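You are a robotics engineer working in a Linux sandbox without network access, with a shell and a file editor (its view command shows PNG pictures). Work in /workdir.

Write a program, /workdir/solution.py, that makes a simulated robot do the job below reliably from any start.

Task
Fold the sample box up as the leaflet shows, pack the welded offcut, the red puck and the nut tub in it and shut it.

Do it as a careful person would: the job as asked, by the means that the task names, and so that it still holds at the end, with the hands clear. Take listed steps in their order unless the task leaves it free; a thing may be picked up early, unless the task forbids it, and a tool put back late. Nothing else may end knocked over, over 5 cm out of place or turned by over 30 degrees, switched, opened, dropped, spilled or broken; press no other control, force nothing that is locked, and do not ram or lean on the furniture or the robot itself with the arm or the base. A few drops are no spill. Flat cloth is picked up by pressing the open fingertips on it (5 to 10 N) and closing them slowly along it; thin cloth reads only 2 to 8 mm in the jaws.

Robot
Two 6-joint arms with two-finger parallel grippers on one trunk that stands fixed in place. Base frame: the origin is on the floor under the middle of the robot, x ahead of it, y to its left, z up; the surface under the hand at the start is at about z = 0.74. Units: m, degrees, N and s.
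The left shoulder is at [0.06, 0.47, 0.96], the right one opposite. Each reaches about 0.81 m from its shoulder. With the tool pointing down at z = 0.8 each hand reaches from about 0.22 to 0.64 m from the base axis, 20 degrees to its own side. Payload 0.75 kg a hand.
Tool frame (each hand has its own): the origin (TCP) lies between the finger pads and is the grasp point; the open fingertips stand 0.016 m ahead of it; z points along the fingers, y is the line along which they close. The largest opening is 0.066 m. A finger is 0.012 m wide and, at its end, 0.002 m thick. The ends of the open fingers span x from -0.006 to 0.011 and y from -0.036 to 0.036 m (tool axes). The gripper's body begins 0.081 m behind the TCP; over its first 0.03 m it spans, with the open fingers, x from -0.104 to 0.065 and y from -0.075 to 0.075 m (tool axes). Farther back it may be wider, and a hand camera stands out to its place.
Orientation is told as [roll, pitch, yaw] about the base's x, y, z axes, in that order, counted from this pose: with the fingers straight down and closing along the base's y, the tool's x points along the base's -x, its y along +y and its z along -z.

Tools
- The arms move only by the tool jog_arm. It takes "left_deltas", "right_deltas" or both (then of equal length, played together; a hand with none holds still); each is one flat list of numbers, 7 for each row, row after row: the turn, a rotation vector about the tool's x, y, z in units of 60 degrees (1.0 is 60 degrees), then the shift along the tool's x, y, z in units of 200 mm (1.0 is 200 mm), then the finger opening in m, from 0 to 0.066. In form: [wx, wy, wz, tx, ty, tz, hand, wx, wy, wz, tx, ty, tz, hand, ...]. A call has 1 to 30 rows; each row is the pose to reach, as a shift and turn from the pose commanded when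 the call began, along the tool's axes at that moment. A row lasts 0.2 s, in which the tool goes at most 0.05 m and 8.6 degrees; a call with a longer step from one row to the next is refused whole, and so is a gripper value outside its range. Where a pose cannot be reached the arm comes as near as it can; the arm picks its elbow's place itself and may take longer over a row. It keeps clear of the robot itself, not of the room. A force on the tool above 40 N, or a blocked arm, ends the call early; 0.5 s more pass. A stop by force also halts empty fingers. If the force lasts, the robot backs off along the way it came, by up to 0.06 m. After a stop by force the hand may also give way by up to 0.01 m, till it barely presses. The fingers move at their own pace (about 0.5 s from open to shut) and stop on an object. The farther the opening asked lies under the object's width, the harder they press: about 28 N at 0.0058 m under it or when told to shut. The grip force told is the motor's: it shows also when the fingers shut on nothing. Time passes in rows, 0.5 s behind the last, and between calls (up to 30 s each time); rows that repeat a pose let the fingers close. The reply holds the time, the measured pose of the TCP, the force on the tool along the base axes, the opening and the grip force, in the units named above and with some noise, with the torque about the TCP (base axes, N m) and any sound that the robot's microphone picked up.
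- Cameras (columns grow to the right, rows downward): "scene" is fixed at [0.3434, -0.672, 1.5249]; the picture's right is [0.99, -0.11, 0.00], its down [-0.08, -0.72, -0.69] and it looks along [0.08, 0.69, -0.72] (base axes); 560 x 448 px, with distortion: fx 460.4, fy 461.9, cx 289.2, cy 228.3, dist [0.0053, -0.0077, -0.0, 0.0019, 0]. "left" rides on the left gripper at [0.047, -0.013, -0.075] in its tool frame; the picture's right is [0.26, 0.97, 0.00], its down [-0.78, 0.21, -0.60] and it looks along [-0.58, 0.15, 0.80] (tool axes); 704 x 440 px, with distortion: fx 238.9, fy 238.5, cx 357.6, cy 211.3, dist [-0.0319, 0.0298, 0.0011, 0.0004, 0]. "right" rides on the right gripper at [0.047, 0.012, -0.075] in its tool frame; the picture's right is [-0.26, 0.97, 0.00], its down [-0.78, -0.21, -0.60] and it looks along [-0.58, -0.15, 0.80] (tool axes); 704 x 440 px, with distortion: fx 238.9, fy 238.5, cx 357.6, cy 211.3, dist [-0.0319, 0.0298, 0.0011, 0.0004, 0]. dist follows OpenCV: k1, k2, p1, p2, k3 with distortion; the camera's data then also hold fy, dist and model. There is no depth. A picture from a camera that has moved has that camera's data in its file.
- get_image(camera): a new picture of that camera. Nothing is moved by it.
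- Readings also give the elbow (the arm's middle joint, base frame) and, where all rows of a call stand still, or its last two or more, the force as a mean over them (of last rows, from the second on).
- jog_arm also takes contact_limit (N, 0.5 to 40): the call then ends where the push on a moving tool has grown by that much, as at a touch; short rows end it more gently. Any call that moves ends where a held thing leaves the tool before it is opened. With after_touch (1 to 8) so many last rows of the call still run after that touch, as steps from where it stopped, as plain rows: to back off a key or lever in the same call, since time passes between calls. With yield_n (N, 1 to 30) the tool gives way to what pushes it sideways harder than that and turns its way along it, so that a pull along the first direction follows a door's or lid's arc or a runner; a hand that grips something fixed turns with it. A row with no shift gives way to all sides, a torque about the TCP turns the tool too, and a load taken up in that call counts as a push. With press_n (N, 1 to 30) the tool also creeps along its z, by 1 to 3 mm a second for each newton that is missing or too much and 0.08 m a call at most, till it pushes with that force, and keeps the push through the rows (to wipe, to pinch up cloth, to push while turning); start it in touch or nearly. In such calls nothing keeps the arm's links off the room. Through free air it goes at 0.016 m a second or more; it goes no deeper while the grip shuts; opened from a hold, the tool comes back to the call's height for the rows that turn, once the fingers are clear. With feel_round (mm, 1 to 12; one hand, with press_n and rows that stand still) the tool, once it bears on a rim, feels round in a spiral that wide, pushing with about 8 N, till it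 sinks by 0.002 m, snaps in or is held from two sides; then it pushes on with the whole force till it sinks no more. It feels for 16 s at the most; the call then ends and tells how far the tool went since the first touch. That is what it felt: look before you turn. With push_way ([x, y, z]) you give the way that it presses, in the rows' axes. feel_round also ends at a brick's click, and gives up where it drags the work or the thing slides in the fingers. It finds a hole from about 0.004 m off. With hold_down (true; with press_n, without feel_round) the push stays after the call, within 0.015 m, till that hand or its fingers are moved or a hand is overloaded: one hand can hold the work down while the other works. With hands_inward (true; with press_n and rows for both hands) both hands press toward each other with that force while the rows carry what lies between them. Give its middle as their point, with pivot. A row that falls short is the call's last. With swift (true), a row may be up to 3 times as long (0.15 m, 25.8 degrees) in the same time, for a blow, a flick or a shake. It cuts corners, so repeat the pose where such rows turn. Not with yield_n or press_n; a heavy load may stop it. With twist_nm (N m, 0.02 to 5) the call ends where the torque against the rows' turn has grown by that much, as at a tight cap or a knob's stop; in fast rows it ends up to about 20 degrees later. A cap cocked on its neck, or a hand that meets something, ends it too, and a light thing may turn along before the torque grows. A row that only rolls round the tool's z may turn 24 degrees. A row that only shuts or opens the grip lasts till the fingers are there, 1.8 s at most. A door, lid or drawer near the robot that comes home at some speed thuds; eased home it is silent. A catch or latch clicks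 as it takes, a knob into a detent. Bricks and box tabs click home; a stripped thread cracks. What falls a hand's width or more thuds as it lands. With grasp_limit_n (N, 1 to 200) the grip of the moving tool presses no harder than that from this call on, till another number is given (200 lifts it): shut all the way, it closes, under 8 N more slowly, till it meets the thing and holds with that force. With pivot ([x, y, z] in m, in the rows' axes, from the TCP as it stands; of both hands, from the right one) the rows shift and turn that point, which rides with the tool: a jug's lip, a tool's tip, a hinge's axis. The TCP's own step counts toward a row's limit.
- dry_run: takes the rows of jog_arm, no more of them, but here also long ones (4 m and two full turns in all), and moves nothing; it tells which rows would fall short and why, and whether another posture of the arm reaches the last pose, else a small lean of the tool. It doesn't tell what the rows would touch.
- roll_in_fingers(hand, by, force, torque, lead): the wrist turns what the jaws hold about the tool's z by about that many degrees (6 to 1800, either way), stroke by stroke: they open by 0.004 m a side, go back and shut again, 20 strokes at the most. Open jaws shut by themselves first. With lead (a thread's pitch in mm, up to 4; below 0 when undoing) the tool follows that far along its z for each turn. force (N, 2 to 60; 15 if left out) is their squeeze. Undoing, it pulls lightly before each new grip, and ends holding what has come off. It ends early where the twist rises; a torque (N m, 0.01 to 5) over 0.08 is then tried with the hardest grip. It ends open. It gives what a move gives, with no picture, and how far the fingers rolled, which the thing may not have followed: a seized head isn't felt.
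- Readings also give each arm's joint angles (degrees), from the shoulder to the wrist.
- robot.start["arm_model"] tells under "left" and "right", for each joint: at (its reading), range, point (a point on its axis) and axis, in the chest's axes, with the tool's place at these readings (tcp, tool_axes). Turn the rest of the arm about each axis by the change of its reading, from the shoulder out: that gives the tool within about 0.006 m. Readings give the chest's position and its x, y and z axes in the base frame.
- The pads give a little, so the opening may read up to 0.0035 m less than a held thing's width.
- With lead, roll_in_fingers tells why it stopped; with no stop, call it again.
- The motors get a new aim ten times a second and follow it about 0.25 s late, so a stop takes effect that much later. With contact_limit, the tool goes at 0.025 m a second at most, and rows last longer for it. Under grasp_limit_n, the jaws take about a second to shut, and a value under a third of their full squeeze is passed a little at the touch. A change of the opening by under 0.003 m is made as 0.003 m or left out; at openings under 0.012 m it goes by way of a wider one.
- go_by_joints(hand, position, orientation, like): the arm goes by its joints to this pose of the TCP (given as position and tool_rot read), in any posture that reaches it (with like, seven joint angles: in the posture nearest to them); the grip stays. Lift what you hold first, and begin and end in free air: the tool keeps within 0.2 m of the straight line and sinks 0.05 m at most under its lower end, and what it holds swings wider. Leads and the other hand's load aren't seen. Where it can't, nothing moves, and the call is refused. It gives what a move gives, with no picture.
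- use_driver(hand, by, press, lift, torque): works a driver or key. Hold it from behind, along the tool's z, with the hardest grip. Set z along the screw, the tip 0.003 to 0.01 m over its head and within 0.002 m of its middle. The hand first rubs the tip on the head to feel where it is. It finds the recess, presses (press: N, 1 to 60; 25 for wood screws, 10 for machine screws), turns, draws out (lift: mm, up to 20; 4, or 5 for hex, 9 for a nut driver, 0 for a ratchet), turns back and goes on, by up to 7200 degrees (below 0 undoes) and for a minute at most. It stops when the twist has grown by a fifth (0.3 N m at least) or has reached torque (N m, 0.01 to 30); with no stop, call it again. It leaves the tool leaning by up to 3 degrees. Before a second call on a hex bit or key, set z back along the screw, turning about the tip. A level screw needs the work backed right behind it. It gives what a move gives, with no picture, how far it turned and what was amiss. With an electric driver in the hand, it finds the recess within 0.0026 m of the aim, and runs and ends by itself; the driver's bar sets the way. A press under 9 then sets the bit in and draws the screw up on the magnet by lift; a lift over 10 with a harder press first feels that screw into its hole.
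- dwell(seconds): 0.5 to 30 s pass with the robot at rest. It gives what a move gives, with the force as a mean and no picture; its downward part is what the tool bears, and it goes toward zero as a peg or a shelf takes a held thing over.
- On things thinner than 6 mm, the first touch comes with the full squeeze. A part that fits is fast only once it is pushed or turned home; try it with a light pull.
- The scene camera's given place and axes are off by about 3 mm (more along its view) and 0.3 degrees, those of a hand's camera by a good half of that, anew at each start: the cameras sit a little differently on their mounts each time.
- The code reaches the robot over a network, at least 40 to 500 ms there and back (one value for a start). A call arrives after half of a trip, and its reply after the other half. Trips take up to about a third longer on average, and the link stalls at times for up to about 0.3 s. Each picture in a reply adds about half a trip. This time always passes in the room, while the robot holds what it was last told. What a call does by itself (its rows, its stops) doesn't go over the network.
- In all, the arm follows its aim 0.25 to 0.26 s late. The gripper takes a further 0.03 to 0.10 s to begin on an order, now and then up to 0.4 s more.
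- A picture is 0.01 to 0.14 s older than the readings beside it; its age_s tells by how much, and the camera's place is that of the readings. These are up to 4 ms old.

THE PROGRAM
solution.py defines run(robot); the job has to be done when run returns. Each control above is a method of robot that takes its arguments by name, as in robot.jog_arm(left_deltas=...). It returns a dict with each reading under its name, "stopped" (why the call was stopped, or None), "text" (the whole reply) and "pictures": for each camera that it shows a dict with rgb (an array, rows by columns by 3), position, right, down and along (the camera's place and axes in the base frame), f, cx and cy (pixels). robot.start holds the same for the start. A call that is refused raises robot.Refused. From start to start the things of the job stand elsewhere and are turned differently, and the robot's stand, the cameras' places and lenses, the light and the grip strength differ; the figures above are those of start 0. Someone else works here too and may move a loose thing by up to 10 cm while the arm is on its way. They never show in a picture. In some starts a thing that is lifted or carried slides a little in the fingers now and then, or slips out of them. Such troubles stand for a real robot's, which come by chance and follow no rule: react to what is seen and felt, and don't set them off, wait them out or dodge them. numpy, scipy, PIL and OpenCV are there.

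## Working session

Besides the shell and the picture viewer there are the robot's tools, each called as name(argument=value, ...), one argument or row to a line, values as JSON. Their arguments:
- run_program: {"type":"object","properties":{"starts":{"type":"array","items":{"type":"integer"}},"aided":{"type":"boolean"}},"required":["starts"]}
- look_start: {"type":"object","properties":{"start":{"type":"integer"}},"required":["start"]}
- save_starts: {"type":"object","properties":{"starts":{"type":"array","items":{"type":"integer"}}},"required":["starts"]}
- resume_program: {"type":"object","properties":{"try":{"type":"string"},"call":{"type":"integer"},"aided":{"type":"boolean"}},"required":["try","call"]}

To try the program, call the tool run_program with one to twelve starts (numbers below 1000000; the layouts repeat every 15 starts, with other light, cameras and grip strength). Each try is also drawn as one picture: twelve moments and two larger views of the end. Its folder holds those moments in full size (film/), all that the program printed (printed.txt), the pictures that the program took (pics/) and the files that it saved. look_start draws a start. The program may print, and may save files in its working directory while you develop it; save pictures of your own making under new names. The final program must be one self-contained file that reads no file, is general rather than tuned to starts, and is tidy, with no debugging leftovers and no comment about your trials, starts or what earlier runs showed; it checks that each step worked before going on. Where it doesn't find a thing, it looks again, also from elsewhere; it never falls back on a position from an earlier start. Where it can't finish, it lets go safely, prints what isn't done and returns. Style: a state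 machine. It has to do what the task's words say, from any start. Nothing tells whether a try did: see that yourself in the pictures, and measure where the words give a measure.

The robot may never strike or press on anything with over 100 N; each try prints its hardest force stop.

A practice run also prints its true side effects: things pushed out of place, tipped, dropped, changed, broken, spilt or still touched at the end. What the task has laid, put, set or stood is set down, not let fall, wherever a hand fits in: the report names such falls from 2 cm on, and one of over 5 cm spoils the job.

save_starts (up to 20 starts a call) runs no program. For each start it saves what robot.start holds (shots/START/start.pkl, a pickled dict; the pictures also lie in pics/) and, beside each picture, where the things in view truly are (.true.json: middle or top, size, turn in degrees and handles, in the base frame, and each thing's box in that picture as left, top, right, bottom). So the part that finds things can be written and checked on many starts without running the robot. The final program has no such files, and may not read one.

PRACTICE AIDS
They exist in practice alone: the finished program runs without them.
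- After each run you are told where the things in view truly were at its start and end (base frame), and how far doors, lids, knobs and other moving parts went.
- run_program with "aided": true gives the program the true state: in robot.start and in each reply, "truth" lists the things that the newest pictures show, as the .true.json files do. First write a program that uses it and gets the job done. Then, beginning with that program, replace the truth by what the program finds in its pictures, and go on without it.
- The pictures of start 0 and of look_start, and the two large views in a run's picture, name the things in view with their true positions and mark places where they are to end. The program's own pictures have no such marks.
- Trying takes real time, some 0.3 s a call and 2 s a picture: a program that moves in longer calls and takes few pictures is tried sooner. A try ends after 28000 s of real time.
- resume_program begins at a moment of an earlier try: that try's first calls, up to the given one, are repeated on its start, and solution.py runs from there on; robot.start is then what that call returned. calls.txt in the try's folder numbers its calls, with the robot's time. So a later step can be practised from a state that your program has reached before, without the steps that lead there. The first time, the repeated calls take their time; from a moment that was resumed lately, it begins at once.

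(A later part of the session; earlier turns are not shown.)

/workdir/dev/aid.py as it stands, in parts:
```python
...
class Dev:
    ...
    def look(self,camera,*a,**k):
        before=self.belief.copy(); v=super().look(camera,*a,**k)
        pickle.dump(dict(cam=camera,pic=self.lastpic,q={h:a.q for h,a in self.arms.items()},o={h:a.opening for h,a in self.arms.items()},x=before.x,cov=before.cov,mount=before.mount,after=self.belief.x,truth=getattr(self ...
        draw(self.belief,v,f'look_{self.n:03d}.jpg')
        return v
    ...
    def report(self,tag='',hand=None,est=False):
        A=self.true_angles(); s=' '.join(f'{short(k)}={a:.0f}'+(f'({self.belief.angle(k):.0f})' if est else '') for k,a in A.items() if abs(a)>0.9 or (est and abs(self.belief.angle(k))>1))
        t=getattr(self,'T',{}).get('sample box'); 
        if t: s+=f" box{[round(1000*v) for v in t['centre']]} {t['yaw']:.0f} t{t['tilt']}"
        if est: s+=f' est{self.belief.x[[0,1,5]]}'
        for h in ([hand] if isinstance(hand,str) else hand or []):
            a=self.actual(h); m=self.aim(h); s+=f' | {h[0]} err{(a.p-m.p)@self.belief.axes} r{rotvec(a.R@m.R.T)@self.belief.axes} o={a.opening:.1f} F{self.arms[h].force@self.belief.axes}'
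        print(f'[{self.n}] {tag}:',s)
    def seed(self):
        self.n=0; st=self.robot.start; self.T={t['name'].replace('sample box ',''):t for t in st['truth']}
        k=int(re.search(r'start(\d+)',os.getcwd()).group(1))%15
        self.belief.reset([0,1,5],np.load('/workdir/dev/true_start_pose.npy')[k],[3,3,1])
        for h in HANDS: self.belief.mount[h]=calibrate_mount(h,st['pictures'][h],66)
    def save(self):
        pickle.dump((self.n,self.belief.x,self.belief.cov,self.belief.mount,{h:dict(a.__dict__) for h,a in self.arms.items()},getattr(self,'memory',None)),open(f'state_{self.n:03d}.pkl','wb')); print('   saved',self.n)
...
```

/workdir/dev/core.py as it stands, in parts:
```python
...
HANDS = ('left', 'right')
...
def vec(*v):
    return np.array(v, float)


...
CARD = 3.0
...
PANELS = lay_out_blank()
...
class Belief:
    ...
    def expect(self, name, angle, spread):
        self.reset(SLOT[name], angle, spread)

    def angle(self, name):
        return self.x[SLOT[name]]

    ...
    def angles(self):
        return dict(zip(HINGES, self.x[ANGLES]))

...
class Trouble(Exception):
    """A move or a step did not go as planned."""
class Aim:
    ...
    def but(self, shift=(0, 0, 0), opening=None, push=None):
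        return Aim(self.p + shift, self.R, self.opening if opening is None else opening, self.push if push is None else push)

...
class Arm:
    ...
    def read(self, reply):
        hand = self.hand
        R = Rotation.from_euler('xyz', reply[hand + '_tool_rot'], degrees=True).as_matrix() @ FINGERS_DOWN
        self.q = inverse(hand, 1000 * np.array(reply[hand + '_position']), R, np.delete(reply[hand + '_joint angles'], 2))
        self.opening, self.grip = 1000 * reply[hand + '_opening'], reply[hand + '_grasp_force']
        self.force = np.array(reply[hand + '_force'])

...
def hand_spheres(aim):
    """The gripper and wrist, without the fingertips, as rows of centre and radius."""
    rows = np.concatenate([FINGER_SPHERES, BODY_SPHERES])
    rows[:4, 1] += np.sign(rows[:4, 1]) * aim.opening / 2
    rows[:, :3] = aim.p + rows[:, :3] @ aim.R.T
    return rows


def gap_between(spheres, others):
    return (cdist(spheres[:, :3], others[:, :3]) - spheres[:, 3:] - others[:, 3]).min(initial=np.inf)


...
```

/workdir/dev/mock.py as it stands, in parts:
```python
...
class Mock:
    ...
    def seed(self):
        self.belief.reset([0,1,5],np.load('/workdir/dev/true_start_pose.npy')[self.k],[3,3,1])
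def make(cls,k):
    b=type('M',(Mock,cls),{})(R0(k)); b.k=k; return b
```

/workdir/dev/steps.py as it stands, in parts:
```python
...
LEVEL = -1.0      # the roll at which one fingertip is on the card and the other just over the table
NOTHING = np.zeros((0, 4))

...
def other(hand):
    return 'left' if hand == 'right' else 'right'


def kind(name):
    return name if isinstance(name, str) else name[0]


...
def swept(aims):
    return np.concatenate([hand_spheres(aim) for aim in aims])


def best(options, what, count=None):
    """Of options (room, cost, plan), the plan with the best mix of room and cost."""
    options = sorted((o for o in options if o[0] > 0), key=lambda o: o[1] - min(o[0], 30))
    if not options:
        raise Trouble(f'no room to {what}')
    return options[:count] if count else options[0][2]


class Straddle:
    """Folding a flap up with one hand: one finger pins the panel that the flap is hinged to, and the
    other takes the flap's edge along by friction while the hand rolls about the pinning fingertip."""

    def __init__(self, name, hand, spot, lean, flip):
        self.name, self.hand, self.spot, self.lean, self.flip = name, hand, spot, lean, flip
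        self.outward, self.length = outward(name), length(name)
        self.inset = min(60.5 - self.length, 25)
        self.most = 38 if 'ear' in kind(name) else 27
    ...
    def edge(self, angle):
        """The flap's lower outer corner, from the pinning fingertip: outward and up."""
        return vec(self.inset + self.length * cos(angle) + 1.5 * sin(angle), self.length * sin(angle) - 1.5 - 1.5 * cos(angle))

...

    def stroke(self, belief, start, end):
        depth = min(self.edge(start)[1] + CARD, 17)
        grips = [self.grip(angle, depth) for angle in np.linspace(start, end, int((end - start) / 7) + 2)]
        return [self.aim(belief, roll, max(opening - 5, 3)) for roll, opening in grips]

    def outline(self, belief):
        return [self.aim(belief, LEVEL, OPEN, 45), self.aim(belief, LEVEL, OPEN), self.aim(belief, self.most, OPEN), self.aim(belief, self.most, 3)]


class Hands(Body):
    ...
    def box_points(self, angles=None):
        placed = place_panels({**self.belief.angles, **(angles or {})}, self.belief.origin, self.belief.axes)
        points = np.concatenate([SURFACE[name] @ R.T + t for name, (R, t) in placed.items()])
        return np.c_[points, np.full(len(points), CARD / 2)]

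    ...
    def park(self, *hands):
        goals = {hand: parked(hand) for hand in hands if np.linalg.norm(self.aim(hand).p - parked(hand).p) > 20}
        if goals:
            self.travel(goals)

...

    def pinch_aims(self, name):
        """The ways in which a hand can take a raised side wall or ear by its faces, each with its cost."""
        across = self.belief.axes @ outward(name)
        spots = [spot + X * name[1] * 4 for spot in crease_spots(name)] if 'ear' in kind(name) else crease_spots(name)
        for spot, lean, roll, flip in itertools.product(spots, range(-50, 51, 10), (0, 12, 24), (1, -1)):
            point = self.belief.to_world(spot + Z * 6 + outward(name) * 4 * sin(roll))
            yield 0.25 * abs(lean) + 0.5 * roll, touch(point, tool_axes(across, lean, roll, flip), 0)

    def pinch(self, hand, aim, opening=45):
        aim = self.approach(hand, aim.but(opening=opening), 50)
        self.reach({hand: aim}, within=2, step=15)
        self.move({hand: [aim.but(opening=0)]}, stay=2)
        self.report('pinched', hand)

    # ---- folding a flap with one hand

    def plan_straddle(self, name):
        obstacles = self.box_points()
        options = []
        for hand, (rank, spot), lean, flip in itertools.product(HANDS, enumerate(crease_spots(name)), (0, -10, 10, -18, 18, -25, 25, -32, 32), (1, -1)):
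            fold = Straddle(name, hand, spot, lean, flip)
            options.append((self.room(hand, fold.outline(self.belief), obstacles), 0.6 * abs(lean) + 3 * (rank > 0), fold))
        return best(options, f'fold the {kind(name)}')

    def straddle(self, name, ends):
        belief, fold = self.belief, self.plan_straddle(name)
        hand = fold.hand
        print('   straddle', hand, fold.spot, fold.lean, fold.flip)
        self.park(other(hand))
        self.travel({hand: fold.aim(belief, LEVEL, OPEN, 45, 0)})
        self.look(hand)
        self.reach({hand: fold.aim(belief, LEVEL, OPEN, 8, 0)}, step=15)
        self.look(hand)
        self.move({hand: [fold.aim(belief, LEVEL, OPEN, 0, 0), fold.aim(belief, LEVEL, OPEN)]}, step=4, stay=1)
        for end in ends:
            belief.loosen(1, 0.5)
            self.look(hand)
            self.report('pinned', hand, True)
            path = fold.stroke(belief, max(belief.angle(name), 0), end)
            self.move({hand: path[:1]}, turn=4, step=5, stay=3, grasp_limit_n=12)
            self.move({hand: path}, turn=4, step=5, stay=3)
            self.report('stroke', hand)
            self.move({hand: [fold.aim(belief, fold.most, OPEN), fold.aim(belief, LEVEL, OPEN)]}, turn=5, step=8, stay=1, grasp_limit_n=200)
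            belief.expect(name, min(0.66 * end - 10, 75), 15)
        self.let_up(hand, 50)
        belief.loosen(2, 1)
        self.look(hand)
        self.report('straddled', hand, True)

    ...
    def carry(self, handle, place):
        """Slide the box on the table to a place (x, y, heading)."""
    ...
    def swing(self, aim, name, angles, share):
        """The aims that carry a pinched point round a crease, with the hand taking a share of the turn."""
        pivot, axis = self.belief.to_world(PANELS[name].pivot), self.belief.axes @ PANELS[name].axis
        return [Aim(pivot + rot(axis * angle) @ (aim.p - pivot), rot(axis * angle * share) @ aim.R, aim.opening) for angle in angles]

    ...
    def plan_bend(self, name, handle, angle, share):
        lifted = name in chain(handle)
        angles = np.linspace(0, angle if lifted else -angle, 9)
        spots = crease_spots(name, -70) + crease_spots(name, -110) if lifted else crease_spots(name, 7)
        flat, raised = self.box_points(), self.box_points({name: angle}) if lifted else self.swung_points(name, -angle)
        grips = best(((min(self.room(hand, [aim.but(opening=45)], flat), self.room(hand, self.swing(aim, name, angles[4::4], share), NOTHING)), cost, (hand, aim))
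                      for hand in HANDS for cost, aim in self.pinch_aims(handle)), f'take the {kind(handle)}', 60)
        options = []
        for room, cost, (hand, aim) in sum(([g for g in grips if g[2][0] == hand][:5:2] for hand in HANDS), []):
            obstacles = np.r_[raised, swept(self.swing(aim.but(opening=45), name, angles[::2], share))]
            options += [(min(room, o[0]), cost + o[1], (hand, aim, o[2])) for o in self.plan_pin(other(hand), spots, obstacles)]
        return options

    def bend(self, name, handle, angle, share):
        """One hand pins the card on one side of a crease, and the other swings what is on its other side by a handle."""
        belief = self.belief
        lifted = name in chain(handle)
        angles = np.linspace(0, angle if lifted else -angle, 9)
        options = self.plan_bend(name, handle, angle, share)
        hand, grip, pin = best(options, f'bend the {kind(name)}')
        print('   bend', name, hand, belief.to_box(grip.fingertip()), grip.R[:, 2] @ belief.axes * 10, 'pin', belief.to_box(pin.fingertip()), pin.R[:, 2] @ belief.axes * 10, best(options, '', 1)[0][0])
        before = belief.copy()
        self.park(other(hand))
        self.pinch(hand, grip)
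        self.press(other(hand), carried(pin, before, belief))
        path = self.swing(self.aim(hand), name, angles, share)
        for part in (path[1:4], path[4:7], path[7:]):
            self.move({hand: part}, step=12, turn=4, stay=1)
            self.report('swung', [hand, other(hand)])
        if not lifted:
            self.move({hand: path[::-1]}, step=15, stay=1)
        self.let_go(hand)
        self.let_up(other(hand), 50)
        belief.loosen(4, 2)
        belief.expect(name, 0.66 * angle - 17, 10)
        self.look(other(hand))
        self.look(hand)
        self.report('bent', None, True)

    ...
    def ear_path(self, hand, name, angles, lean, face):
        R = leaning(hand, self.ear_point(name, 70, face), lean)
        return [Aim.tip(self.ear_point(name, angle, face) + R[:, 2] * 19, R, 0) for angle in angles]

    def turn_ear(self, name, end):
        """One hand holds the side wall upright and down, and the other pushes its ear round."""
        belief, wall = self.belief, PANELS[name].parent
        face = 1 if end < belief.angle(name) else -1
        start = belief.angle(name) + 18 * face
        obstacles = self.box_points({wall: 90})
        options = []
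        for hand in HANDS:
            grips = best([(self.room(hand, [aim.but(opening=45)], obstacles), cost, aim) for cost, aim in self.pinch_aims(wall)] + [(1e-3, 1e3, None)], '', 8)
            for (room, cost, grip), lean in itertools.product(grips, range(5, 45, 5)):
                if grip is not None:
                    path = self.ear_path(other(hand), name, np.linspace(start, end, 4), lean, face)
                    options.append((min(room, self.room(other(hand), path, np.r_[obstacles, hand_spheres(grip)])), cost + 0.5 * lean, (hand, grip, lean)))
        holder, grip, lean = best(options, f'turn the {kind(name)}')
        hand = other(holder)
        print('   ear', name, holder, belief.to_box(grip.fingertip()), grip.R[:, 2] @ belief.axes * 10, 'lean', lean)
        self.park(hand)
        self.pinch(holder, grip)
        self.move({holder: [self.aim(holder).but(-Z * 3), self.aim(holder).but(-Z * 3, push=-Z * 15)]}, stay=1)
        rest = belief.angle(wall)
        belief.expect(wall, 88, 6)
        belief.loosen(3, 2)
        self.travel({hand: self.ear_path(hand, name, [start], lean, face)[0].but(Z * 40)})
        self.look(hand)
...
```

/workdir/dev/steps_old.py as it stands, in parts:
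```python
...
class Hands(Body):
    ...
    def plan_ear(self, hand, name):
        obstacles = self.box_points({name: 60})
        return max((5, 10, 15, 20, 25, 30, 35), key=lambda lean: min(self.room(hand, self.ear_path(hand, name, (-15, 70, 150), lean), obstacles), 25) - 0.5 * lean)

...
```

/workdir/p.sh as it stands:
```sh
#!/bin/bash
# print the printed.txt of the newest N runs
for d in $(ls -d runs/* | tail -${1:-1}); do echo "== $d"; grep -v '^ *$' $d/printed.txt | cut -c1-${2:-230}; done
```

```bash
cd /workdir; python3 - <<'E'
s=open('dev/steps.py').read()
s=s.replace("""        return best(options, f'fold the {kind(name)}')

    def straddle(self, name, ends):
        belief, fold = self.belief, self.plan_straddle(name)
""","""        return options

    def straddle(self, name, ends):
        belief, fold = self.belief, best(self.plan_straddle(name), f'fold the {kind(name)}')
""")
old=s[s.index("    def turn_ear(self"):s.index("        hand = other(holder)\n")]
new='''    def plan_ear(self, name, start, end):
        wall = PANELS[name].parent
        obstacles = self.box_points({wall: 90})
        options = []
        for holder in HANDS:
            hand = other(holder)
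            grips = ranked((self.room(holder, [aim.but(opening=45)], obstacles), cost, aim) for cost, aim in self.pinch_aims(wall, (0,)))
            for lean in range(0, 45, 6):
                path = self.ear_path(hand, name, np.linspace(start, end, 4), lean, np.sign(start - end))
                own, needed = self.room(hand, path, obstacles), swept(path)
                options += [(min(own, room, 2 * gap_between(needed, hand_spheres(grip))), cost + 0.5 * lean, (holder, grip, lean))
                            for room, cost, grip in grips]
        return options

    def turn_ear(self, name, end):
        """One hand holds the side wall upright and down, and the other pushes its ear round."""
        belief, wall = self.belief, PANELS[name].parent
        face = 1 if end < belief.angle(name) else -1
        start = belief.angle(name) + 18 * face
        holder, grip, lean = best(self.plan_ear(name, start, end), f'turn the {kind(name)}')
'''
s=s.replace(old,new)
old=s[s.index("def best(options"):s.index("class Straddle")]
new='''def ranked(options):
    """The options (room, cost, plan) that have room, the best mix of room and cost first."""
    return sorted((option for option in options if option[0] > 0), key=lambda option: option[1] - min(option[0], 30))


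def best(options, what):
    options = ranked(options)
    if not options:
        raise Trouble(f'no room to {what}')
    return options[0][2]


'''
s=s.replace(old,new)
s=s.replace("def pinch_aims(self, name):","def pinch_aims(self, name, rolls=(0, 12, 24)):").replace("range(-50, 51, 10), (0, 12, 24), (1, -1))","range(-50, 51, 10), rolls, (1, -1))")
old=s[s.index("        grips = best(((min(self.room(hand, [aim.but(opening=45)], flat)"):s.index("            obstacles = np.r_[raised")]
new='''        grips = ranked((min(self.room(hand, [aim.but(opening=45)], flat), self.room(hand, self.swing(aim, name, angles[4::4], share), NOTHING)),
                        cost, (hand, aim)) for hand in HANDS for cost, aim in self.pinch_aims(handle))
        options = []
        for room, cost, (hand, aim) in sum(([g for g in grips if g[2][0] == hand][:7:2] for hand in HANDS), []):
'''
s=s.replace(old,new).replace("best(options, '', 1)[0][0]","ranked(options)[0][0]")
open('dev/steps.py','w').write(s)
E
cat > dev/m2.py <<'E'
from mock import *
from steps import *
import itertools
b=make(Hands,13); b.seed(); B=b.belief
def score(f): return max([o[0] for o in f()]+[-9])
FE,BE,SN,SF,WN,WF=('front ear',-1),('back ear',-1),('side',-1),('side',1),('wing',-1),('wing',1)
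FF,BF=('front ear',1),('back ear',1)
ops=[('bend SF',{FE:72},lambda:b.plan_bend(SF,FE,48,1)),
('bend WF',{SF:12},lambda:b.plan_bend(WF,FE,48,1)),
('str SF',{WF:12},lambda:b.plan_straddle(SF)),
('bend SN',{SF:75},lambda:b.plan_bend(SN,SF,48,.7)),
('bend WN',{SN:12},lambda:b.plan_bend(WN,SF,48,.7)),
('str SN',{WN:12},lambda:b.plan_straddle(SN)),
('unear',{SN:50},lambda:b.plan_ear(FE,90,-45)),
('FE N',{SN:75,FE:-5},lambda:b.plan_ear(FE,-23,150)),
('FE F',{FE:78},lambda:b.plan_ear(FF,-18,150)),
('bend front',{FF:78},lambda:b.plan_bend('front',SN,48,1)+b.plan_bend('front',SF,48,1)),
('BE N',{'front':90,'top':90,'inner':90,SN:90,SF:90,FE:90,FF:90},lambda:b.plan_ear(BE,-18,150)),
('BE F',{BE:78},lambda:b.plan_ear(BF,-18,150)),
('str WN',{BF:78},lambda:b.plan_straddle(WN)),
('str WF',{WN:75},lambda:b.plan_straddle(WF)),
('bend flap',{WF:75},lambda:b.plan_bend('flap',SN,48,1)+b.plan_bend('flap',SF,48,1)),
('str flap',{'flap':12},lambda:b.plan_straddle('flap'))]
XS,YS,YAW=(375,410,450),(-80,-40,0,40),(-30,-15,0,15,30)
print('yaw',YAW,'y',YS)
for tag,ch,f in ops:
    for k,v in ch.items(): B.expect(k,v,1)
    for x in XS:
        row=[]
        for yaw in YAW:
            for y in YS:
                B.x[[0,1,5]]=x,y,yaw; row.append(f'{min(round(score(f)),40):3d}')
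            row.append('|')
        print(f'{tag:10s}',x,''.join(row),flush=True)
E
time python3 dev/m2.py
```

```text
yaw (-30, -15, 0, 15, 30) y (-80, -40, 0, 40)
bend SF    375   0  0 -1  7|  0  0  8 12|  1 10 12 11| 17 18 16 -9| 28 18  9  4|
bend SF    410  -3  0  0 -1| -6 -2  2  6| -2  0 13 15|  8 15 13 13| 22 28 11 11|
bend SF    450  -9  0 -6  1| -9 -1 -1 -2|  0  0 -1 12|  1  8 11 12| 13 22 16 -9|
bend WF    375   0 -1 11 15| 11 21 25 12| 30 27 12 11| 25 18 16 -9| 31 18 14  2|
bend WF    410  -5  0  0  9|  1 11 19 23| 23 28 18 16| 23 20 13 13| 27 28 10 11|
bend WF    450  -6 -9 -1  0|  0 -1  6 14| 14 20 26 19| 29 24 16 12| 33 30 16 -9|
str SF     375  40 40 37 33| 37 28 26 22| 23 16 12 16| 19 22 26 28| 26 33 37 40|
str SF     410  37 37 34 26| 27 25 16 11| 15 11  4 11|  8 11 16 25| 22 26 34 37|
str SF     450  34 27 24 21| 19 12  9  3| 12  4  0  4| -3  3  9 12| 11 21 24 27|
bend SN    375  32 35 31 31| 29 29 30 27| 20 20 18 19| 18 27 27 22| 28 28 21 29|
bend SN    410  33 35 33 31| 31 31 24 19| 20 18  6 18| 14 19 24 31| 21 29 33 35|
bend SN    450  29 31 30 21| 27 19 17  6| 17 10  2 10|  1  6 17 19| 17 21 29 31|
bend WN    375  32 35 31 31| 32 31 31 26| 31 24 18 11|  7  7  7 -1| -2 -2  0  0|
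bend WN    410  33 35 33 31| 31 31 24 19| 20 18  6  2| 14  4  8  2|  1  4  5  5|
bend WN    450  29 31 30 21| 27 19 17  6| 17 10  2 -5|  1  6 11  3| 11 15 16 15|
str SN     375  33 25 21 18| 23 18 23 30| 12 12 12 12| 34 30 22 18| 26 18 21 25|
str SN     410  39 33 29 25| 34 33 24 22| 33 30 26 30| 28 22 24 33| 18 25 29 33|
str SN     450  37 29 27 21| 32 25 22 17| 29 23 16 23| 18 17 22 25| 12 21 27 29|
unear      375   4  2  0  0| 15 14 13 11| 21 21 21 21|  2  7  9 10| -9 -7 -9 -4|
unear      410  20 24 23 23| 22 23 24 24| 23 23 23 22| 20 26 18 19|  5 -1  0  1|
unear      450  12 22 25 23| 22 23 23 24| 24 23 22 22| 21 25 24 22|  6  0  1  8|
FE N       375  -3 -1 -2 -2| 11  7  6  5| 20 19 19 19|  2  2  6  9| -9 -9 -9 -7|
FE N       410  15 15 15 14| 23 23 23 23| 23 24 24 23| 16 23 18 19|  5 -9 -8  0|
FE N       450  12 19 20 19| 22 23 23 21| 23 23 24 22| 16 23 23 23|  2 -8 -1  7|
FE F       375  -9 -9 -9 -9| -9 -9  7 17|  7 16 23 23| 23 23 20 18| 14 21 18 10|
FE F       410  -9 -9 -9 -9| -9 -9 -9  4| -9  6 15 20| 15 20 18 13| 21 18 12  4|
FE F       450  -9 -9 -9 -9| -9 -9 -9 -9| -9 -9  2 10|  4 13 11  4| 16 10  3 -9|
bend front 375  23 33 29 27| 22 27 29 28| -2 19 20 20| -1 -1 -1 18|  0  0 10 17|
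bend front 410  30 35 40 28| 16 26 29 29|  4 12 27 27|  0  1 18 17| -2  0 -2 13|
bend front 450  26 35 34 28|  7 22 27 28| -7  9 24 27| -6  0  6 22| -7  0 -2 12|
BE N       375  -9 -7 -9 -9|  4  6  4  1|  9  9  9  9| -2 -2  1  3| -9 -8 -6 -6|
BE N       410   2 -9 -9 -3|  9  8  7  3| 18 18 12  8| 11  8 10  8|  8  8  8  8|
BE N       450   0 -9 -9 -8| 15  8  8  8| 18 18 18 10| 15 12 13 14|  8  8  8  8|
BE F       375   1 10 17 19| 11 13 10 11| 14  8  8  8|  8  8  0 -9|  5 -9 -9 -9|
BE F       410  -9  4 12 18|  4 13 11  8| 12 13  7 -9|  9 -9 -9 -9| -9 -9 -9 -9|
BE F       450  -9 -9  3  9| -9  4  8  1|  5  3 -9 -9| -9 -9 -9 -9| -9 -9 -9 -9|
str WN     375   9  2 11 19| 23 29 34 38| 18 18 18 18|  0  0  0  0| -1 -2 -4  0|
str WN     410  -1  0  0  6| 13 19 25 30| 29 34 39 39| 18 21 25 25|  8  9 13 17|
str WN     450  -1 -3  0  0|  0  6 13 18| 25 31 35 39| 34 35 40 40| 28 32 35 40|
str WF     375   7 -1 -9  0|  4 13 20 25| 23 26 33 35| 40 40 40 40| 39 40 40 40|
str WF     410  -5 -9 -9 -9|  0  0  7 15| 12 21 23 30| 33 37 40 40| 40 40 40 40|
str WF     450  -9 -9 -9 -9| -9 -9 -2  0|  8 14 20 27| 25 30 32 36| 40 40 40 40|
bend flap  375  -1 -9 -9 -9|  1 -3 -9 -9| 19  1 -4 -9| 29 24 13  8| 39 32 29 19|
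bend flap  410  -1 -9 -9 -9|  1 -9 -9 -9| 17 13  8 -9| 30 29 20 -9| 40 35 31 19|
bend flap  450  -9 -9 -9 -9| -9 -9 -9 -9| 20  8 -9 -9| 30 19 10 -9| 39 35 27 17|
str flap   375  27 35 39 40| 29 34 40 40| 27 36 38 40| 16 28 36 40| 10 23 33 40|
str flap   410  27 31 36 40| 27 33 36 40| 22 31 37 40| 13 25 34 40|  8 17 29 38|
str flap   450  19 29 32 40| 20 27 34 37| 18 27 34 39|  8 20 30 38| 10  9 22 33|
real	2m20.274s
user	2m19.841s
sys	0m0.051s
```

```bash
cd /workdir; cat > solution.py <<'E'
import sys; sys.path.insert(0,'/workdir/dev')
from aid import *
from steps import *
class D(Dev,Hands): pass
def run(robot):
    try: job(robot)
    except Trouble as e: print('TROUBLE',e)
    print(' '*3000)
def job(robot):
    b=D(robot); b.seed(); B=b.belief
    b.park(*HANDS); b.look('scene'); b.look('left'); b.look('right'); b.report('start',None,True)
    FE,BE,SN,SF,WN,WF=('front ear',-1),('back ear',-1),('side',-1),('side',1),('wing',-1),('wing',1)
    b.straddle(FE,(50,140)); b.save()
    b.carry(FE,vec(405,-45,28)); b.save()
    b.bend(SF,FE,50,1.0); b.save()
    b.bend(WF,FE,50,1.0); b.save()
    b.straddle(SF,(145,)); b.save()
E
```

```text
(no output)
```

run_program(
  starts=[13],
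  aided=true,
)

```text
start 13: the program ran to its end; ended at 146 s after 82 calls; force stops 0; side effects: none; picture: runs/035_start13/film.png
truly, at the start (base frame, m): sample box middle [0.418, -0.005, 0.741], turned -11.0 degrees; welded offcut middle [0.452, -0.307, 0.751], turned 140.0 degrees; sample box inside top [0.418, -0.003, 0.743], turned -11.0 degrees; red puck middle [0.405, -0.23, 0.75], turned -86.0 degrees; nut tub middle [0.454, 0.294, 0.753], turned -41.0 degrees; sample box left back ear middle [0.333, 0.091, 0.741], turned to 0.0 degrees (shut 90.0, open 0.0); sample box left lid wing middle [0.357, 0.163, 0.741], turned to 0.0 degrees (shut 90.0, open 0.0); sample box left side middle [0.317, 0.015, 0.741], turned to 0.0 degrees (shut 90.0, open 0.0); sample box back wall middle [0.433, 0.071, 0.741], turned to -0.0 degrees (shut 90.0, open 0.0); sample box inner wall middle [0.394, -0.124, 0.741], turned to 0.0 degrees (shut 90.0, open 0.0); sample box lid middle [0.447, 0.142, 0.741], turned to -0.0 degrees (shut 90.0, open 0.0); sample box wall top middle [0.398, -0.103, 0.741], turned to -0.0 degrees (shut 90.0, open 0.0); sample box front wall middle [0.402, -0.081, 0.741], turned to -0.0 degrees (shut 90.0, open 0.0); sample box lid flap middle [0.461, 0.209, 0.741], turned to 0.0 degrees (shut 90.0, open 0.0); sample box left front ear middle [0.302, -0.062, 0.741], turned to 0.0 degrees (shut 90.0, open 0.0); sample box right front ear middle [0.503, -0.102, 0.741], turned to -0.0 degrees (shut 90.0, open 0.0)
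truly, at the end (base frame, m): sample box middle [0.413, -0.008, 0.742], turned -8.0 degrees; welded offcut middle [0.452, -0.307, 0.751], turned 140.0 degrees; sample box inside top [0.413, -0.007, 0.743], turned -8.0 degrees; red puck middle [0.405, -0.23, 0.75], turned -86.0 degrees; nut tub middle [0.454, 0.294, 0.753], turned -41.0 degrees; sample box right back ear middle [0.525, 0.055, 0.742], turned to 0.0 degrees (shut 90.0, open 0.0); sample box back wall middle [0.423, 0.069, 0.742], turned to -0.0 degrees (shut 90.0, open 0.0); sample box right side middle [0.515, -0.022, 0.742], turned to 0.0 degrees (shut 90.0, open 0.0); sample box right lid wing middle [0.525, 0.131, 0.742], turned to 0.1 degrees (shut 90.0, open 0.0); sample box lid middle [0.433, 0.141, 0.742], turned to 0.0 degrees (shut 90.0, open 0.0); sample box right front ear middle [0.504, -0.1, 0.742], turned to 0.1 degrees (shut 90.0, open 0.0); sample box left back ear middle [0.322, 0.082, 0.742], turned to 0.0 degrees (shut 90.0, open 0.0); sample box lid flap middle [0.442, 0.208, 0.742], turned to 0.0 degrees (shut 90.0, open 0.0); sample box front wall middle [0.403, -0.085, 0.742], turned to 0.0 degrees (shut 90.0, open 0.0); sample box left lid wing middle [0.341, 0.155, 0.742], turned to 0.0 degrees (shut 90.0, open 0.0); sample box left side middle [0.311, 0.005, 0.742], turned to 0.0 degrees (shut 90.0, open 0.0)
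truly, parts that move: sample box left back ear turns from 90 (shut) to 0 (open) degrees: 0 at the start, 0 to 0 on the way, 0 at the end; sample box left lid wing turns from 90 (shut) to 0 (open) degrees: 0 at the start, 0 to 0 on the way, 0 at the end; sample box left side turns from 90 (shut) to 0 (open) degrees: 0 at the start, -0.2 to 0 on the way, 0 at the end; sample box back wall turns from 90 (shut) to 0 (open) degrees: -0 at the start, -0.1 to -0 on the way, -0 at the end; sample box inner wall turns from 90 (shut) to 0 (open) degrees: 0 at the start, 0 to 0 on the way, 0 at the end; sample box lid turns from 90 (shut) to 0 (open) degrees: -0 at the start, -0 to 0.1 on the way, 0 at the end; sample box wall top turns from 90 (shut) to 0 (open) degrees: -0 at the start, -0 to -0 on the way, -0 at the end; sample box front wall turns from 90 (shut) to 0 (open) degrees: -0 at the start, -0 to 0.1 on the way, 0 at the end
```

```bash
cd /workdir; ./p.sh
```

```text
== runs/035_start13
[4] start:  box[418, -5, 741] -11 t0 est[419.7  -3.  -11.4]
   straddle left [-98.  -55.7   0. ] -10 -1
[12] pinned:  box[418, -5, 742] -11 t0 est[420.6  -3.9 -11.6] | l err[-2.8  3.4 -0.3] r[ 0.4  0.3 -0.2] o=65.8 F[-0.4  0.2 18.5]
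[14] stroke: FE-=48 box[418, -4, 742] -12 t0 | l err[-4.  -0.7  0. ] r[-0.   1.   0.5] o=51.8 F[ 3.4 -5.2 14.3]
[16] pinned: FE-=22(22) box[417, -2, 742] -12 t0 est[419.9  -1.  -12.2] | l err[-6.4  1.7 -0.3] r[ 0.3  0.5 -0.4] o=65.5 F[-5.6  8.4 19. ]
[18] stroke: FE-=71 box[416, 1, 742] -13 t0 | l err[ -6.4 -15.1  12.2] r[-1.3 -0.8 -0.8] o=42.0 F[  6.9 -14.2  19.1]
[21] straddled: FE-=40(42) box[417, 4, 742] -14 t0 est[421.3   4.6 -14.4] | l err[-3.7  0.5 -0.4] r[-0.   0.4 -0.1] o=66.0 F[ 0.7 -2.1 -7.8]
   saved 21
[27] pinched: FE-=21 box[417, 4, 742] -15 t0 | r err[-1.  -1.7 -1.8] r[-0.4  0.3 -0.1] o=0.0 F[ 2.3 10.6 -5.3]
[31] carried: FE-=22(42) box[416, -11, 742] -7 t0 est[403.9 -25.3  28.1] | r err[-0.4  0.7  2.1] r[-0.   0.2 -0.1] o=45.0 F[ 0.7 -0.7 -8.7]
   saved 31
   bend ('side', 1) right [-102.   -55.7    9.1] [ 6.4  0.  -7.7] pin [91. 35.  4.] [ 0.6 -2.  -9.8] 17.13789001200763
[35] pinched: FE-=22 box[416, -10, 742] -7 t0 | r err[-1.5 -2.6 -1.4] r[-0.1 -0.  -0.4] o=0.0 F[3.4 1.3 2.8]
[39] pressed: FE-=22 box[416, -10, 742] -7 t0 | l err[-0.2  0.4 -0.6] r[ 0.1 -0.2  0.1] o=0.0 F[ 0.8 -3.6 12. ]
[40] swung: FE-=22 box[416, -10, 742] -7 t0 | r err[-0.6 -1.9  0.2] r[-0.  -0.4 -0.4] o=0.0 F[-1.2 -1.3 -8. ] | l err[-0.2  0.5 -0.6] r[ 0.1 -0.2  0.1] o=0.0 F[-0.2 -3.6 12.9]
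[41] swung: FE-=22 box[416, -10, 742] -7 t0 | r err[-2.  -1.1 -1.6] r[-0.2 -0.1 -0.1] o=0.0 F[-13.7  -5.7  -0.4] | l err[-0.2  0.5 -0.6] r[ 0.1 -0.1  0.1] o=0.0 F[ 0.1 -3.7 12.3]
[42] swung:  box[416, -10, 742] -7 t0 | r err[-1.9 -1.9 -2.9] r[-0.1 -0.4 -0.1] o=0.0 F[-19.5  -6.7  -1.7] | l err[-0.2  0.7 -0.6] r[ 0.1 -0.1  0.1] o=0.0 F[ 1.6 -3.6 12.3]
[48] bent: S+=0(-4) FE-=22(42) box[416, -10, 742] -7 t0 est[410.  -23.5  27.1]
   saved 48
   bend ('wing', 1) right [-102.   -55.7    9.1] [ 6.4 -0.  -7.7] pin [ 86.5 160.    3. ] [  0.  -0. -10.] 17.779726454177535
[53] pinched: FE-=22 box[416, -10, 742] -7 t0 | r err[ 1.5 -1.5  0.6] r[-0.2 -0.2 -0.4] o=0.0 F[-5.4 -5.5  5.2]
[58] pressed: FE-=22 box[416, -10, 742] -7 t0 | l err[-0.4  0.1 -0.5] r[-0.  -0.  -0.2] o=0.0 F[ 0.1 -0.9 13.9]
[59] swung: FE-=22 box[416, -10, 742] -7 t0 | r err[ 0.3 -0.1  1.1] r[-0.4 -0.  -0. ] o=0.0 F[-1.9 -1.1 -7.4] | l err[-0.5  0.1 -0.5] r[ 0.  -0.1 -0.2] o=0.0 F[ 0.2 -1.7 13.2]
[60] swung: FE-=22 box[416, -10, 742] -7 t0 | r err[ 0.2 -0.1 -0.4] r[-0.4 -0.1 -0.1] o=0.0 F[-14.3  -6.7  -0.5] | l err[-0.5  0.1 -0.5] r[ 0.  -0.1 -0.2] o=0.0 F[ 0.5 -0.7 14.5]
[61] swung:  box[416, -10, 742] -7 t0 | r err[-0.2  1.  -0.8] r[-0.5  0.   0.2] o=0.0 F[-21.7  -7.9  -2.9] | l err[-0.5  0.1 -0.5] r[ 0.  -0.1 -0.2] o=0.0 F[-0.2 -0.8 13.2]
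[67] bent: W+=0(6) FE-=22(42) box[416, -10, 742] -7 t0 est[415.2 -21.3  28.2]
   saved 67
   straddle left [84. 35.  0.] 25 1
[76] pinned: S+=0(-5) W+=0(6) box[416, -9, 742] -7 t0 est[413.9 -21.   28.5] | l err[-1.1  2.   0.6] r[ 0.6 -0.6 -1.8] o=66.0 F[ 1.9 -3.3 11.6]
[79] stroke:  box[415, -8, 741] -7 t0 | l err[ 7.7  3.8 -0.5] r[ 0.5 -0.1  0.8] o=12.4 F[ 1.5  1.1 12. ]
[82] straddled: S+=0(79) W+=0(6) box[413, -8, 742] -8 t0 est[413.9 -21.2  28.6] | l err[ 0.4 -2.   5.9] r[-0.3  0.1 -0.1] o=66.0 F[ 0.6 -0.6 -8.1]
   saved 82
```

```bash
cd /workdir
python3 - <<'E'
s=open('dev/steps.py').read()
old=s[s.index("    def stroke(self, belief, start, end):"):s.index("    def outline(self, belief):")]
new='''    def stroke(self, belief, start, goal):
        """The aims of one stroke and the angle it gets to: the edge sticks to the pad until the flap is well ahead of the roll."""
        depth = self.edge(start)[1] + CARD
        end = next(angle for angle in range(int(start), 181) if angle >= goal or self.grip(angle, depth)[0] >= self.most)
        if end - self.most > 46:
            end = goal
        grips = [self.grip(angle, depth) for angle in np.linspace(start, end, int((end - start) / 7) + 2)]
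        return [self.aim(belief, roll, max(opening - 5, 3)) for roll, opening in grips], end

'''
s=s.replace(old,new)
s=s.replace("def straddle(self, name, ends):","def straddle(self, name, goal):")
s=s.replace("        for end in ends:\n","        for _ in range(4):\n")
s=s.replace("path = fold.stroke(belief, max(belief.angle(name), 0), end)","path, end = fold.stroke(belief, max(belief.angle(name), 0), goal)")
s=s.replace("self.report('stroke', hand)","self.report(f'stroke to {end}', hand)")
s=s.replace("""            belief.expect(name, min(0.66 * end - 10, 75), 15)
""","""            belief.expect(name, min(0.66 * end - 10, 75), 15)
            if end == goal:
                break
""")
s=s.replace("""        self.report('pinched', hand)
""","""        self.report('pinched', hand)
        if self.arms[hand].opening < 0.5:
            raise Trouble('the fingers closed on nothing')
""")
s=s.replace("opening=45","opening=GAPE").replace("NOTHING = np","GAPE = 58.0       # the opening with which the fingers go down over a wall\nNOTHING = np")
open('dev/steps.py','w').write(s)
s=open('solution.py').read()
s=s.replace("(50,140)","140").replace("(145,)","145")
open('solution.py','w').write(s)
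E
```

```text
(no output)
```

run_program(
  starts=[13],
  aided=true,
)

```text
start 13: the program ran to its end; ended at 181 s after 88 calls; force stops 0; side effects: none; picture: runs/036_start13/film.png
truly, at the start (base frame, m): sample box middle [0.418, -0.005, 0.741], turned -11.0 degrees; welded offcut middle [0.452, -0.307, 0.751], turned 140.0 degrees; sample box inside top [0.418, -0.003, 0.743], turned -11.0 degrees; red puck middle [0.405, -0.23, 0.75], turned -86.0 degrees; nut tub middle [0.454, 0.294, 0.753], turned -41.0 degrees; sample box left back ear middle [0.333, 0.091, 0.741], turned to 0.0 degrees (shut 90.0, open 0.0); sample box left lid wing middle [0.357, 0.163, 0.741], turned to 0.0 degrees (shut 90.0, open 0.0); sample box left side middle [0.317, 0.015, 0.741], turned to 0.0 degrees (shut 90.0, open 0.0); sample box back wall middle [0.433, 0.071, 0.741], turned to -0.0 degrees (shut 90.0, open 0.0); sample box inner wall middle [0.394, -0.124, 0.741], turned to 0.0 degrees (shut 90.0, open 0.0); sample box lid middle [0.447, 0.142, 0.741], turned to -0.0 degrees (shut 90.0, open 0.0); sample box wall top middle [0.398, -0.103, 0.741], turned to -0.0 degrees (shut 90.0, open 0.0); sample box front wall middle [0.402, -0.081, 0.741], turned to -0.0 degrees (shut 90.0, open 0.0); sample box lid flap middle [0.461, 0.209, 0.741], turned to 0.0 degrees (shut 90.0, open 0.0); sample box left front ear middle [0.302, -0.062, 0.741], turned to 0.0 degrees (shut 90.0, open 0.0); sample box right front ear middle [0.503, -0.102, 0.741], turned to -0.0 degrees (shut 90.0, open 0.0)
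truly, at the end (base frame, m): sample box middle [0.393, -0.045, 0.742], turned 31.0 degrees; welded offcut middle [0.452, -0.307, 0.751], turned 140.0 degrees; sample box inside top [0.392, -0.043, 0.743], turned 31.0 degrees; red puck middle [0.405, -0.23, 0.75], turned -86.0 degrees; nut tub middle [0.454, 0.294, 0.753], turned -41.0 degrees; sample box right side middle [0.479, 0.006, 0.752], turned to 33.3 degrees (shut 90.0, open 0.0); sample box right back ear middle [0.439, 0.072, 0.752], turned to 1.4 degrees (shut 90.0, open 0.0); sample box right front ear middle [0.519, -0.061, 0.752], turned to 0.0 degrees (shut 90.0, open 0.0); sample box back wall middle [0.353, 0.022, 0.742], turned to 0.1 degrees (shut 90.0, open 0.0); sample box right lid wing middle [0.395, 0.134, 0.743], turned to 7.9 degrees (shut 90.0, open 0.0); sample box front wall middle [0.433, -0.111, 0.742], turned to 0.1 degrees (shut 90.0, open 0.0); sample box lid middle [0.316, 0.085, 0.742], turned to -0.1 degrees (shut 90.0, open 0.0); sample box wall top middle [0.444, -0.13, 0.742], turned to -0.0 degrees (shut 90.0, open 0.0); sample box inner wall middle [0.455, -0.149, 0.742], turned to -0.0 degrees (shut 90.0, open 0.0); sample box left side middle [0.305, -0.097, 0.742], turned to 0.1 degrees (shut 90.0, open 0.0); sample box left back ear middle [0.266, -0.031, 0.742], turned to 0.6 degrees (shut 90.0, open 0.0)
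truly, parts that move: sample box left back ear turns from 90 (shut) to 0 (open) degrees: 0 at the start, 0 to 0.6 on the way, 0.6 at the end; sample box left lid wing turns from 90 (shut) to 0 (open) degrees: 0 at the start, 0 to 0 on the way, 0 at the end; sample box left side turns from 90 (shut) to 0 (open) degrees: 0 at the start, -0.5 to 10.6 on the way, 0.1 at the end; sample box back wall turns from 90 (shut) to 0 (open) degrees: -0 at the start, -0 to 11.4 on the way, 0.1 at the end; sample box inner wall turns from 90 (shut) to 0 (open) degrees: 0 at the start, 0 to 0 on the way, -0 at the end; sample box lid turns from 90 (shut) to 0 (open) degrees: -0 at the start, -0.1 to 5.6 on the way, -0.1 at the end; sample box wall top turns from 90 (shut) to 0 (open) degrees: -0 at the start, -0 to -0 on the way, -0 at the end; sample box front wall turns from 90 (shut) to 0 (open) degrees: -0 at the start, -0 to 0.1 on the way, 0.1 at the end
```

```bash
cd /workdir; ./p.sh
```

```text
== runs/036_start13
[4] start:  box[418, -5, 741] -11 t0 est[419.6  -2.9 -11.4]
   straddle left [-98.  -55.7   0. ] -10 -1
[11] pinned:  box[418, -5, 742] -11 t0 est[420.9  -3.7 -11.5] | l err[-1.1  2.6 -0.2] r[ 0.4  0.2 -0.3] o=65.5 F[ 1.2 -1.1 11.8]
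[13] stroke to 52: FE-=47 box[417, -3, 742] -13 t0 | l err[-4.2 -0.1 -0.3] r[ 0.4  0.4 -0.6] o=51.7 F[ 5.2 -5.9 12.3]
[15] pinned: FE-=20(20) box[416, -1, 742] -13 t0 est[419.6  -1.  -12.5] | l err[-5.8  2.7 -0.6] r[ 0.7  0.6 -0.1] o=65.8 F[-8.4 10.7 14.9]
[17] stroke to 73: FE-=62 box[415, 1, 742] -14 t0 | l err[-6.2 -2.7 -0. ] r[ 0.6 -0.  -1.4] o=43.4 F[ 3.7 -5.  11.7]
[19] pinned: FE-=29(31) box[414, 4, 742] -15 t0 est[418.    2.9 -14. ] | l err[-7.6  1.1 -0.1] r[ 0.3  0.8 -0.1] o=65.8 F[-8.1  9.6 13.4]
[21] stroke to 140: FE-=124 box[413, 6, 742] -15 t0 | l err[-6.  -0.9 -0.8] r[ 0.6  0.2 -0.3] o=4.0 F[-2.9  0.1 14.1]
[24] straddled: FE-=66(67) box[413, 8, 742] -16 t0 est[416.9   8.9 -15.7] | l err[-0.9 -1.6  5.6] r[-0.4 -0.1 -0.1] o=66.0 F[ 1.1 -2.8 -7.8]
   saved 24
[29] pinched: FE-=78 box[412, 8, 742] -15 t0 | r err[-0.2 -0.6 -1.5] r[-0.2 -0.  -0.1] o=1.8 F[-0.1 -5.5  5.5]
[33] carried: FE-=66(67) box[402, -43, 742] 28 t0 est[405.1 -44.6  28.1] | r err[0.8 1.2 1.5] r[-0.3 -0.3  0.1] o=58.0 F[-0.7 -1.1 -8.3]
   saved 33
   bend ('side', 1) right [-102.   -55.7    9.1] [ 6.4  0.  -7.7] pin [91.  35.   5.5] [-0.9 -5.2 -8.5] 26.368819943055648
[38] pinched: FE-=90 box[403, -45, 742] 28 t0 | r err[-0.9 -1.2 -0.7] r[-0.1  0.  -0.2] o=1.8 F[-5.2 -4.   3.6]
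[44] pressed: FE-=90 box[404, -43, 742] 28 t0 | l err[ 0.4  1.2 -0. ] r[ 0.4  0.2 -0. ] o=0.0 F[ 1.6 -4.7 12. ]
[45] swung: back=5 S+=18 W+=2 FE-=90 box[408, -41, 768] 29 t18 | r err[ 0.3 -1.  -1.1] r[-0.2 -0.1  0.1] o=1.8 F[  0.2  -0.7 -11.6] | l err[ 0.5  1.3 -0.1] r[ 0.4  0.2 -0. ] o=0.0 F[ 1.7 -5.4 12.7]
[46] swung: back=9 lid=4 S+=36 W+=4 S-=1 FE-=90 box[419, -35, 792] 29 t36 | r err[-1.1 -1.1 -1.9] r[-0.1  0.2  0.3] o=1.8 F[-15.8  -7.4  -1.9] | l err[0.4 1.5 0.2] r[ 0.5  0.2 -0. ] o=0.0 F[ 2.4 -4.1 14.1]
[47] swung: back=11 lid=6 S+=47 W+=14 S-=3 FE-=89 box[430, -31, 804] 30 t48 | r err[-2.  -2.9 -3. ] r[-0.2  0.5  0.7] o=1.9 F[-24.8  -9.1  -1.9] | l err[-0.2  1.7  0.1] r[0.7 0.5 0.2] o=0.0 F[ 2.1 -4.6 13.7]
[53] bent: S+=9(9) W+=2(0) FE-=66(67) box[404, -44, 742] 29 t0 est[405.  -43.6  28. ]
   saved 53
   bend ('wing', 1) right [-102.   -55.7    9.1] [ 6.4 -0.  -7.7] pin [ 86.5 160.    3. ] [  0.  -0. -10.] 29.856520783895277
[58] pinched: S+=9 FE-=90 box[404, -43, 742] 28 t0 | r err[ 1.6  0.2 -0.1] r[ 0.  -0.2 -0.1] o=1.8 F[1.  2.1 0. ]
[62] pressed: FE-=90 box[404, -43, 742] 28 t0 | l err[-1.  -0.9 -0.7] r[-0.1  0.3  0.1] o=0.0 F[ 0.8 -1.5 11.3]
[63] swung: back=2 lid=5 BE+=4 W+=12 S-=6 FE-=82 box[408, -40, 770] 28 t15 | r err[0.9 1.  1.2] r[ 0.1 -0.2 -0.2] o=1.9 F[ 2.5  2.2 -8.5] | l err[-0.9 -1.  -0.4] r[-0.1  0.3  0.2] o=0.0 F[-0.1 -1.2 13.8]
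[64] swung: back=2 lid=5 BE+=7 W+=28 S-=9 FE-=82 box[419, -35, 793] 29 t30 | r err[-1.2  1.5 -1.9] r[-0.2  0.4 -0.5] o=1.9 F[-14.1  -4.3  -0.3] | l err[-0.2 -1.1 -0.4] r[-0.2  0.2  0.3] o=0.0 F[ 0.2 -0.3 15. ]
[65] swung: back=2 lid=6 BE+=6 W+=39 S-=11 FE-=81 box[430, -29, 805] 29 t41 | r err[-1.8  1.2 -1.7] r[-0.6  0.5 -0.2] o=1.9 F[-21.7  -6.   -0. ] | l err[ 0.3 -1.2  0. ] r[-0.2  0.2  0.4] o=0.0 F[ 0.4 -0.2 14.6]
[71] bent: BE+=1(0) W+=8(9) FE-=66(67) box[403, -44, 742] 28 t0 est[403.5 -43.2  27.9]
   saved 71
   straddle left [84. 35.  0.] 25 1
[79] pinned: S+=15(10) BE+=1(0) W+=8(9) box[402, -43, 741] 28 t0 est[403.8 -43.1  28.1] | l err[-0.7  2.7 -1.5] r[0.4 1.1 1.8] o=65.8 F[  6.  -18.4   9.6]
[81] stroke to 60: S+=60 BE+=1 W+=8 box[402, -43, 741] 29 t0 | l err[ 5.6  3.4 -0.9] r[-0.4  1.   2.3] o=47.2 F[ 1.5 -2.6 15.4]
[83] pinned: S+=27(27) BE+=1(0) W+=8(9) box[400, -41, 741] 29 t0 est[402.1 -42.2  28.5] | l err[ 3.7  6.3 -1.3] r[0.8 1.1 2.1] o=65.8 F[-0.8  6.  15.5]
[85] stroke to 145: S+=62 BE+=1 W+=8 box[396, -45, 741] 31 t0 | l err[24.2  5.9  3.9] r[-0.3  0.   3.6] o=28.1 F[ 4.9  4.8 18.6]
[88] straddled: S+=33(45) BE+=1(0) W+=8(9) box[393, -45, 742] 31 t0 est[396.4 -42.8  29.9] | l err[-1.1 -0.7  3.1] r[-0.4 -0.1  0.3] o=66.0 F[ 0.4 -1.9 -7.9]
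   saved 88
```

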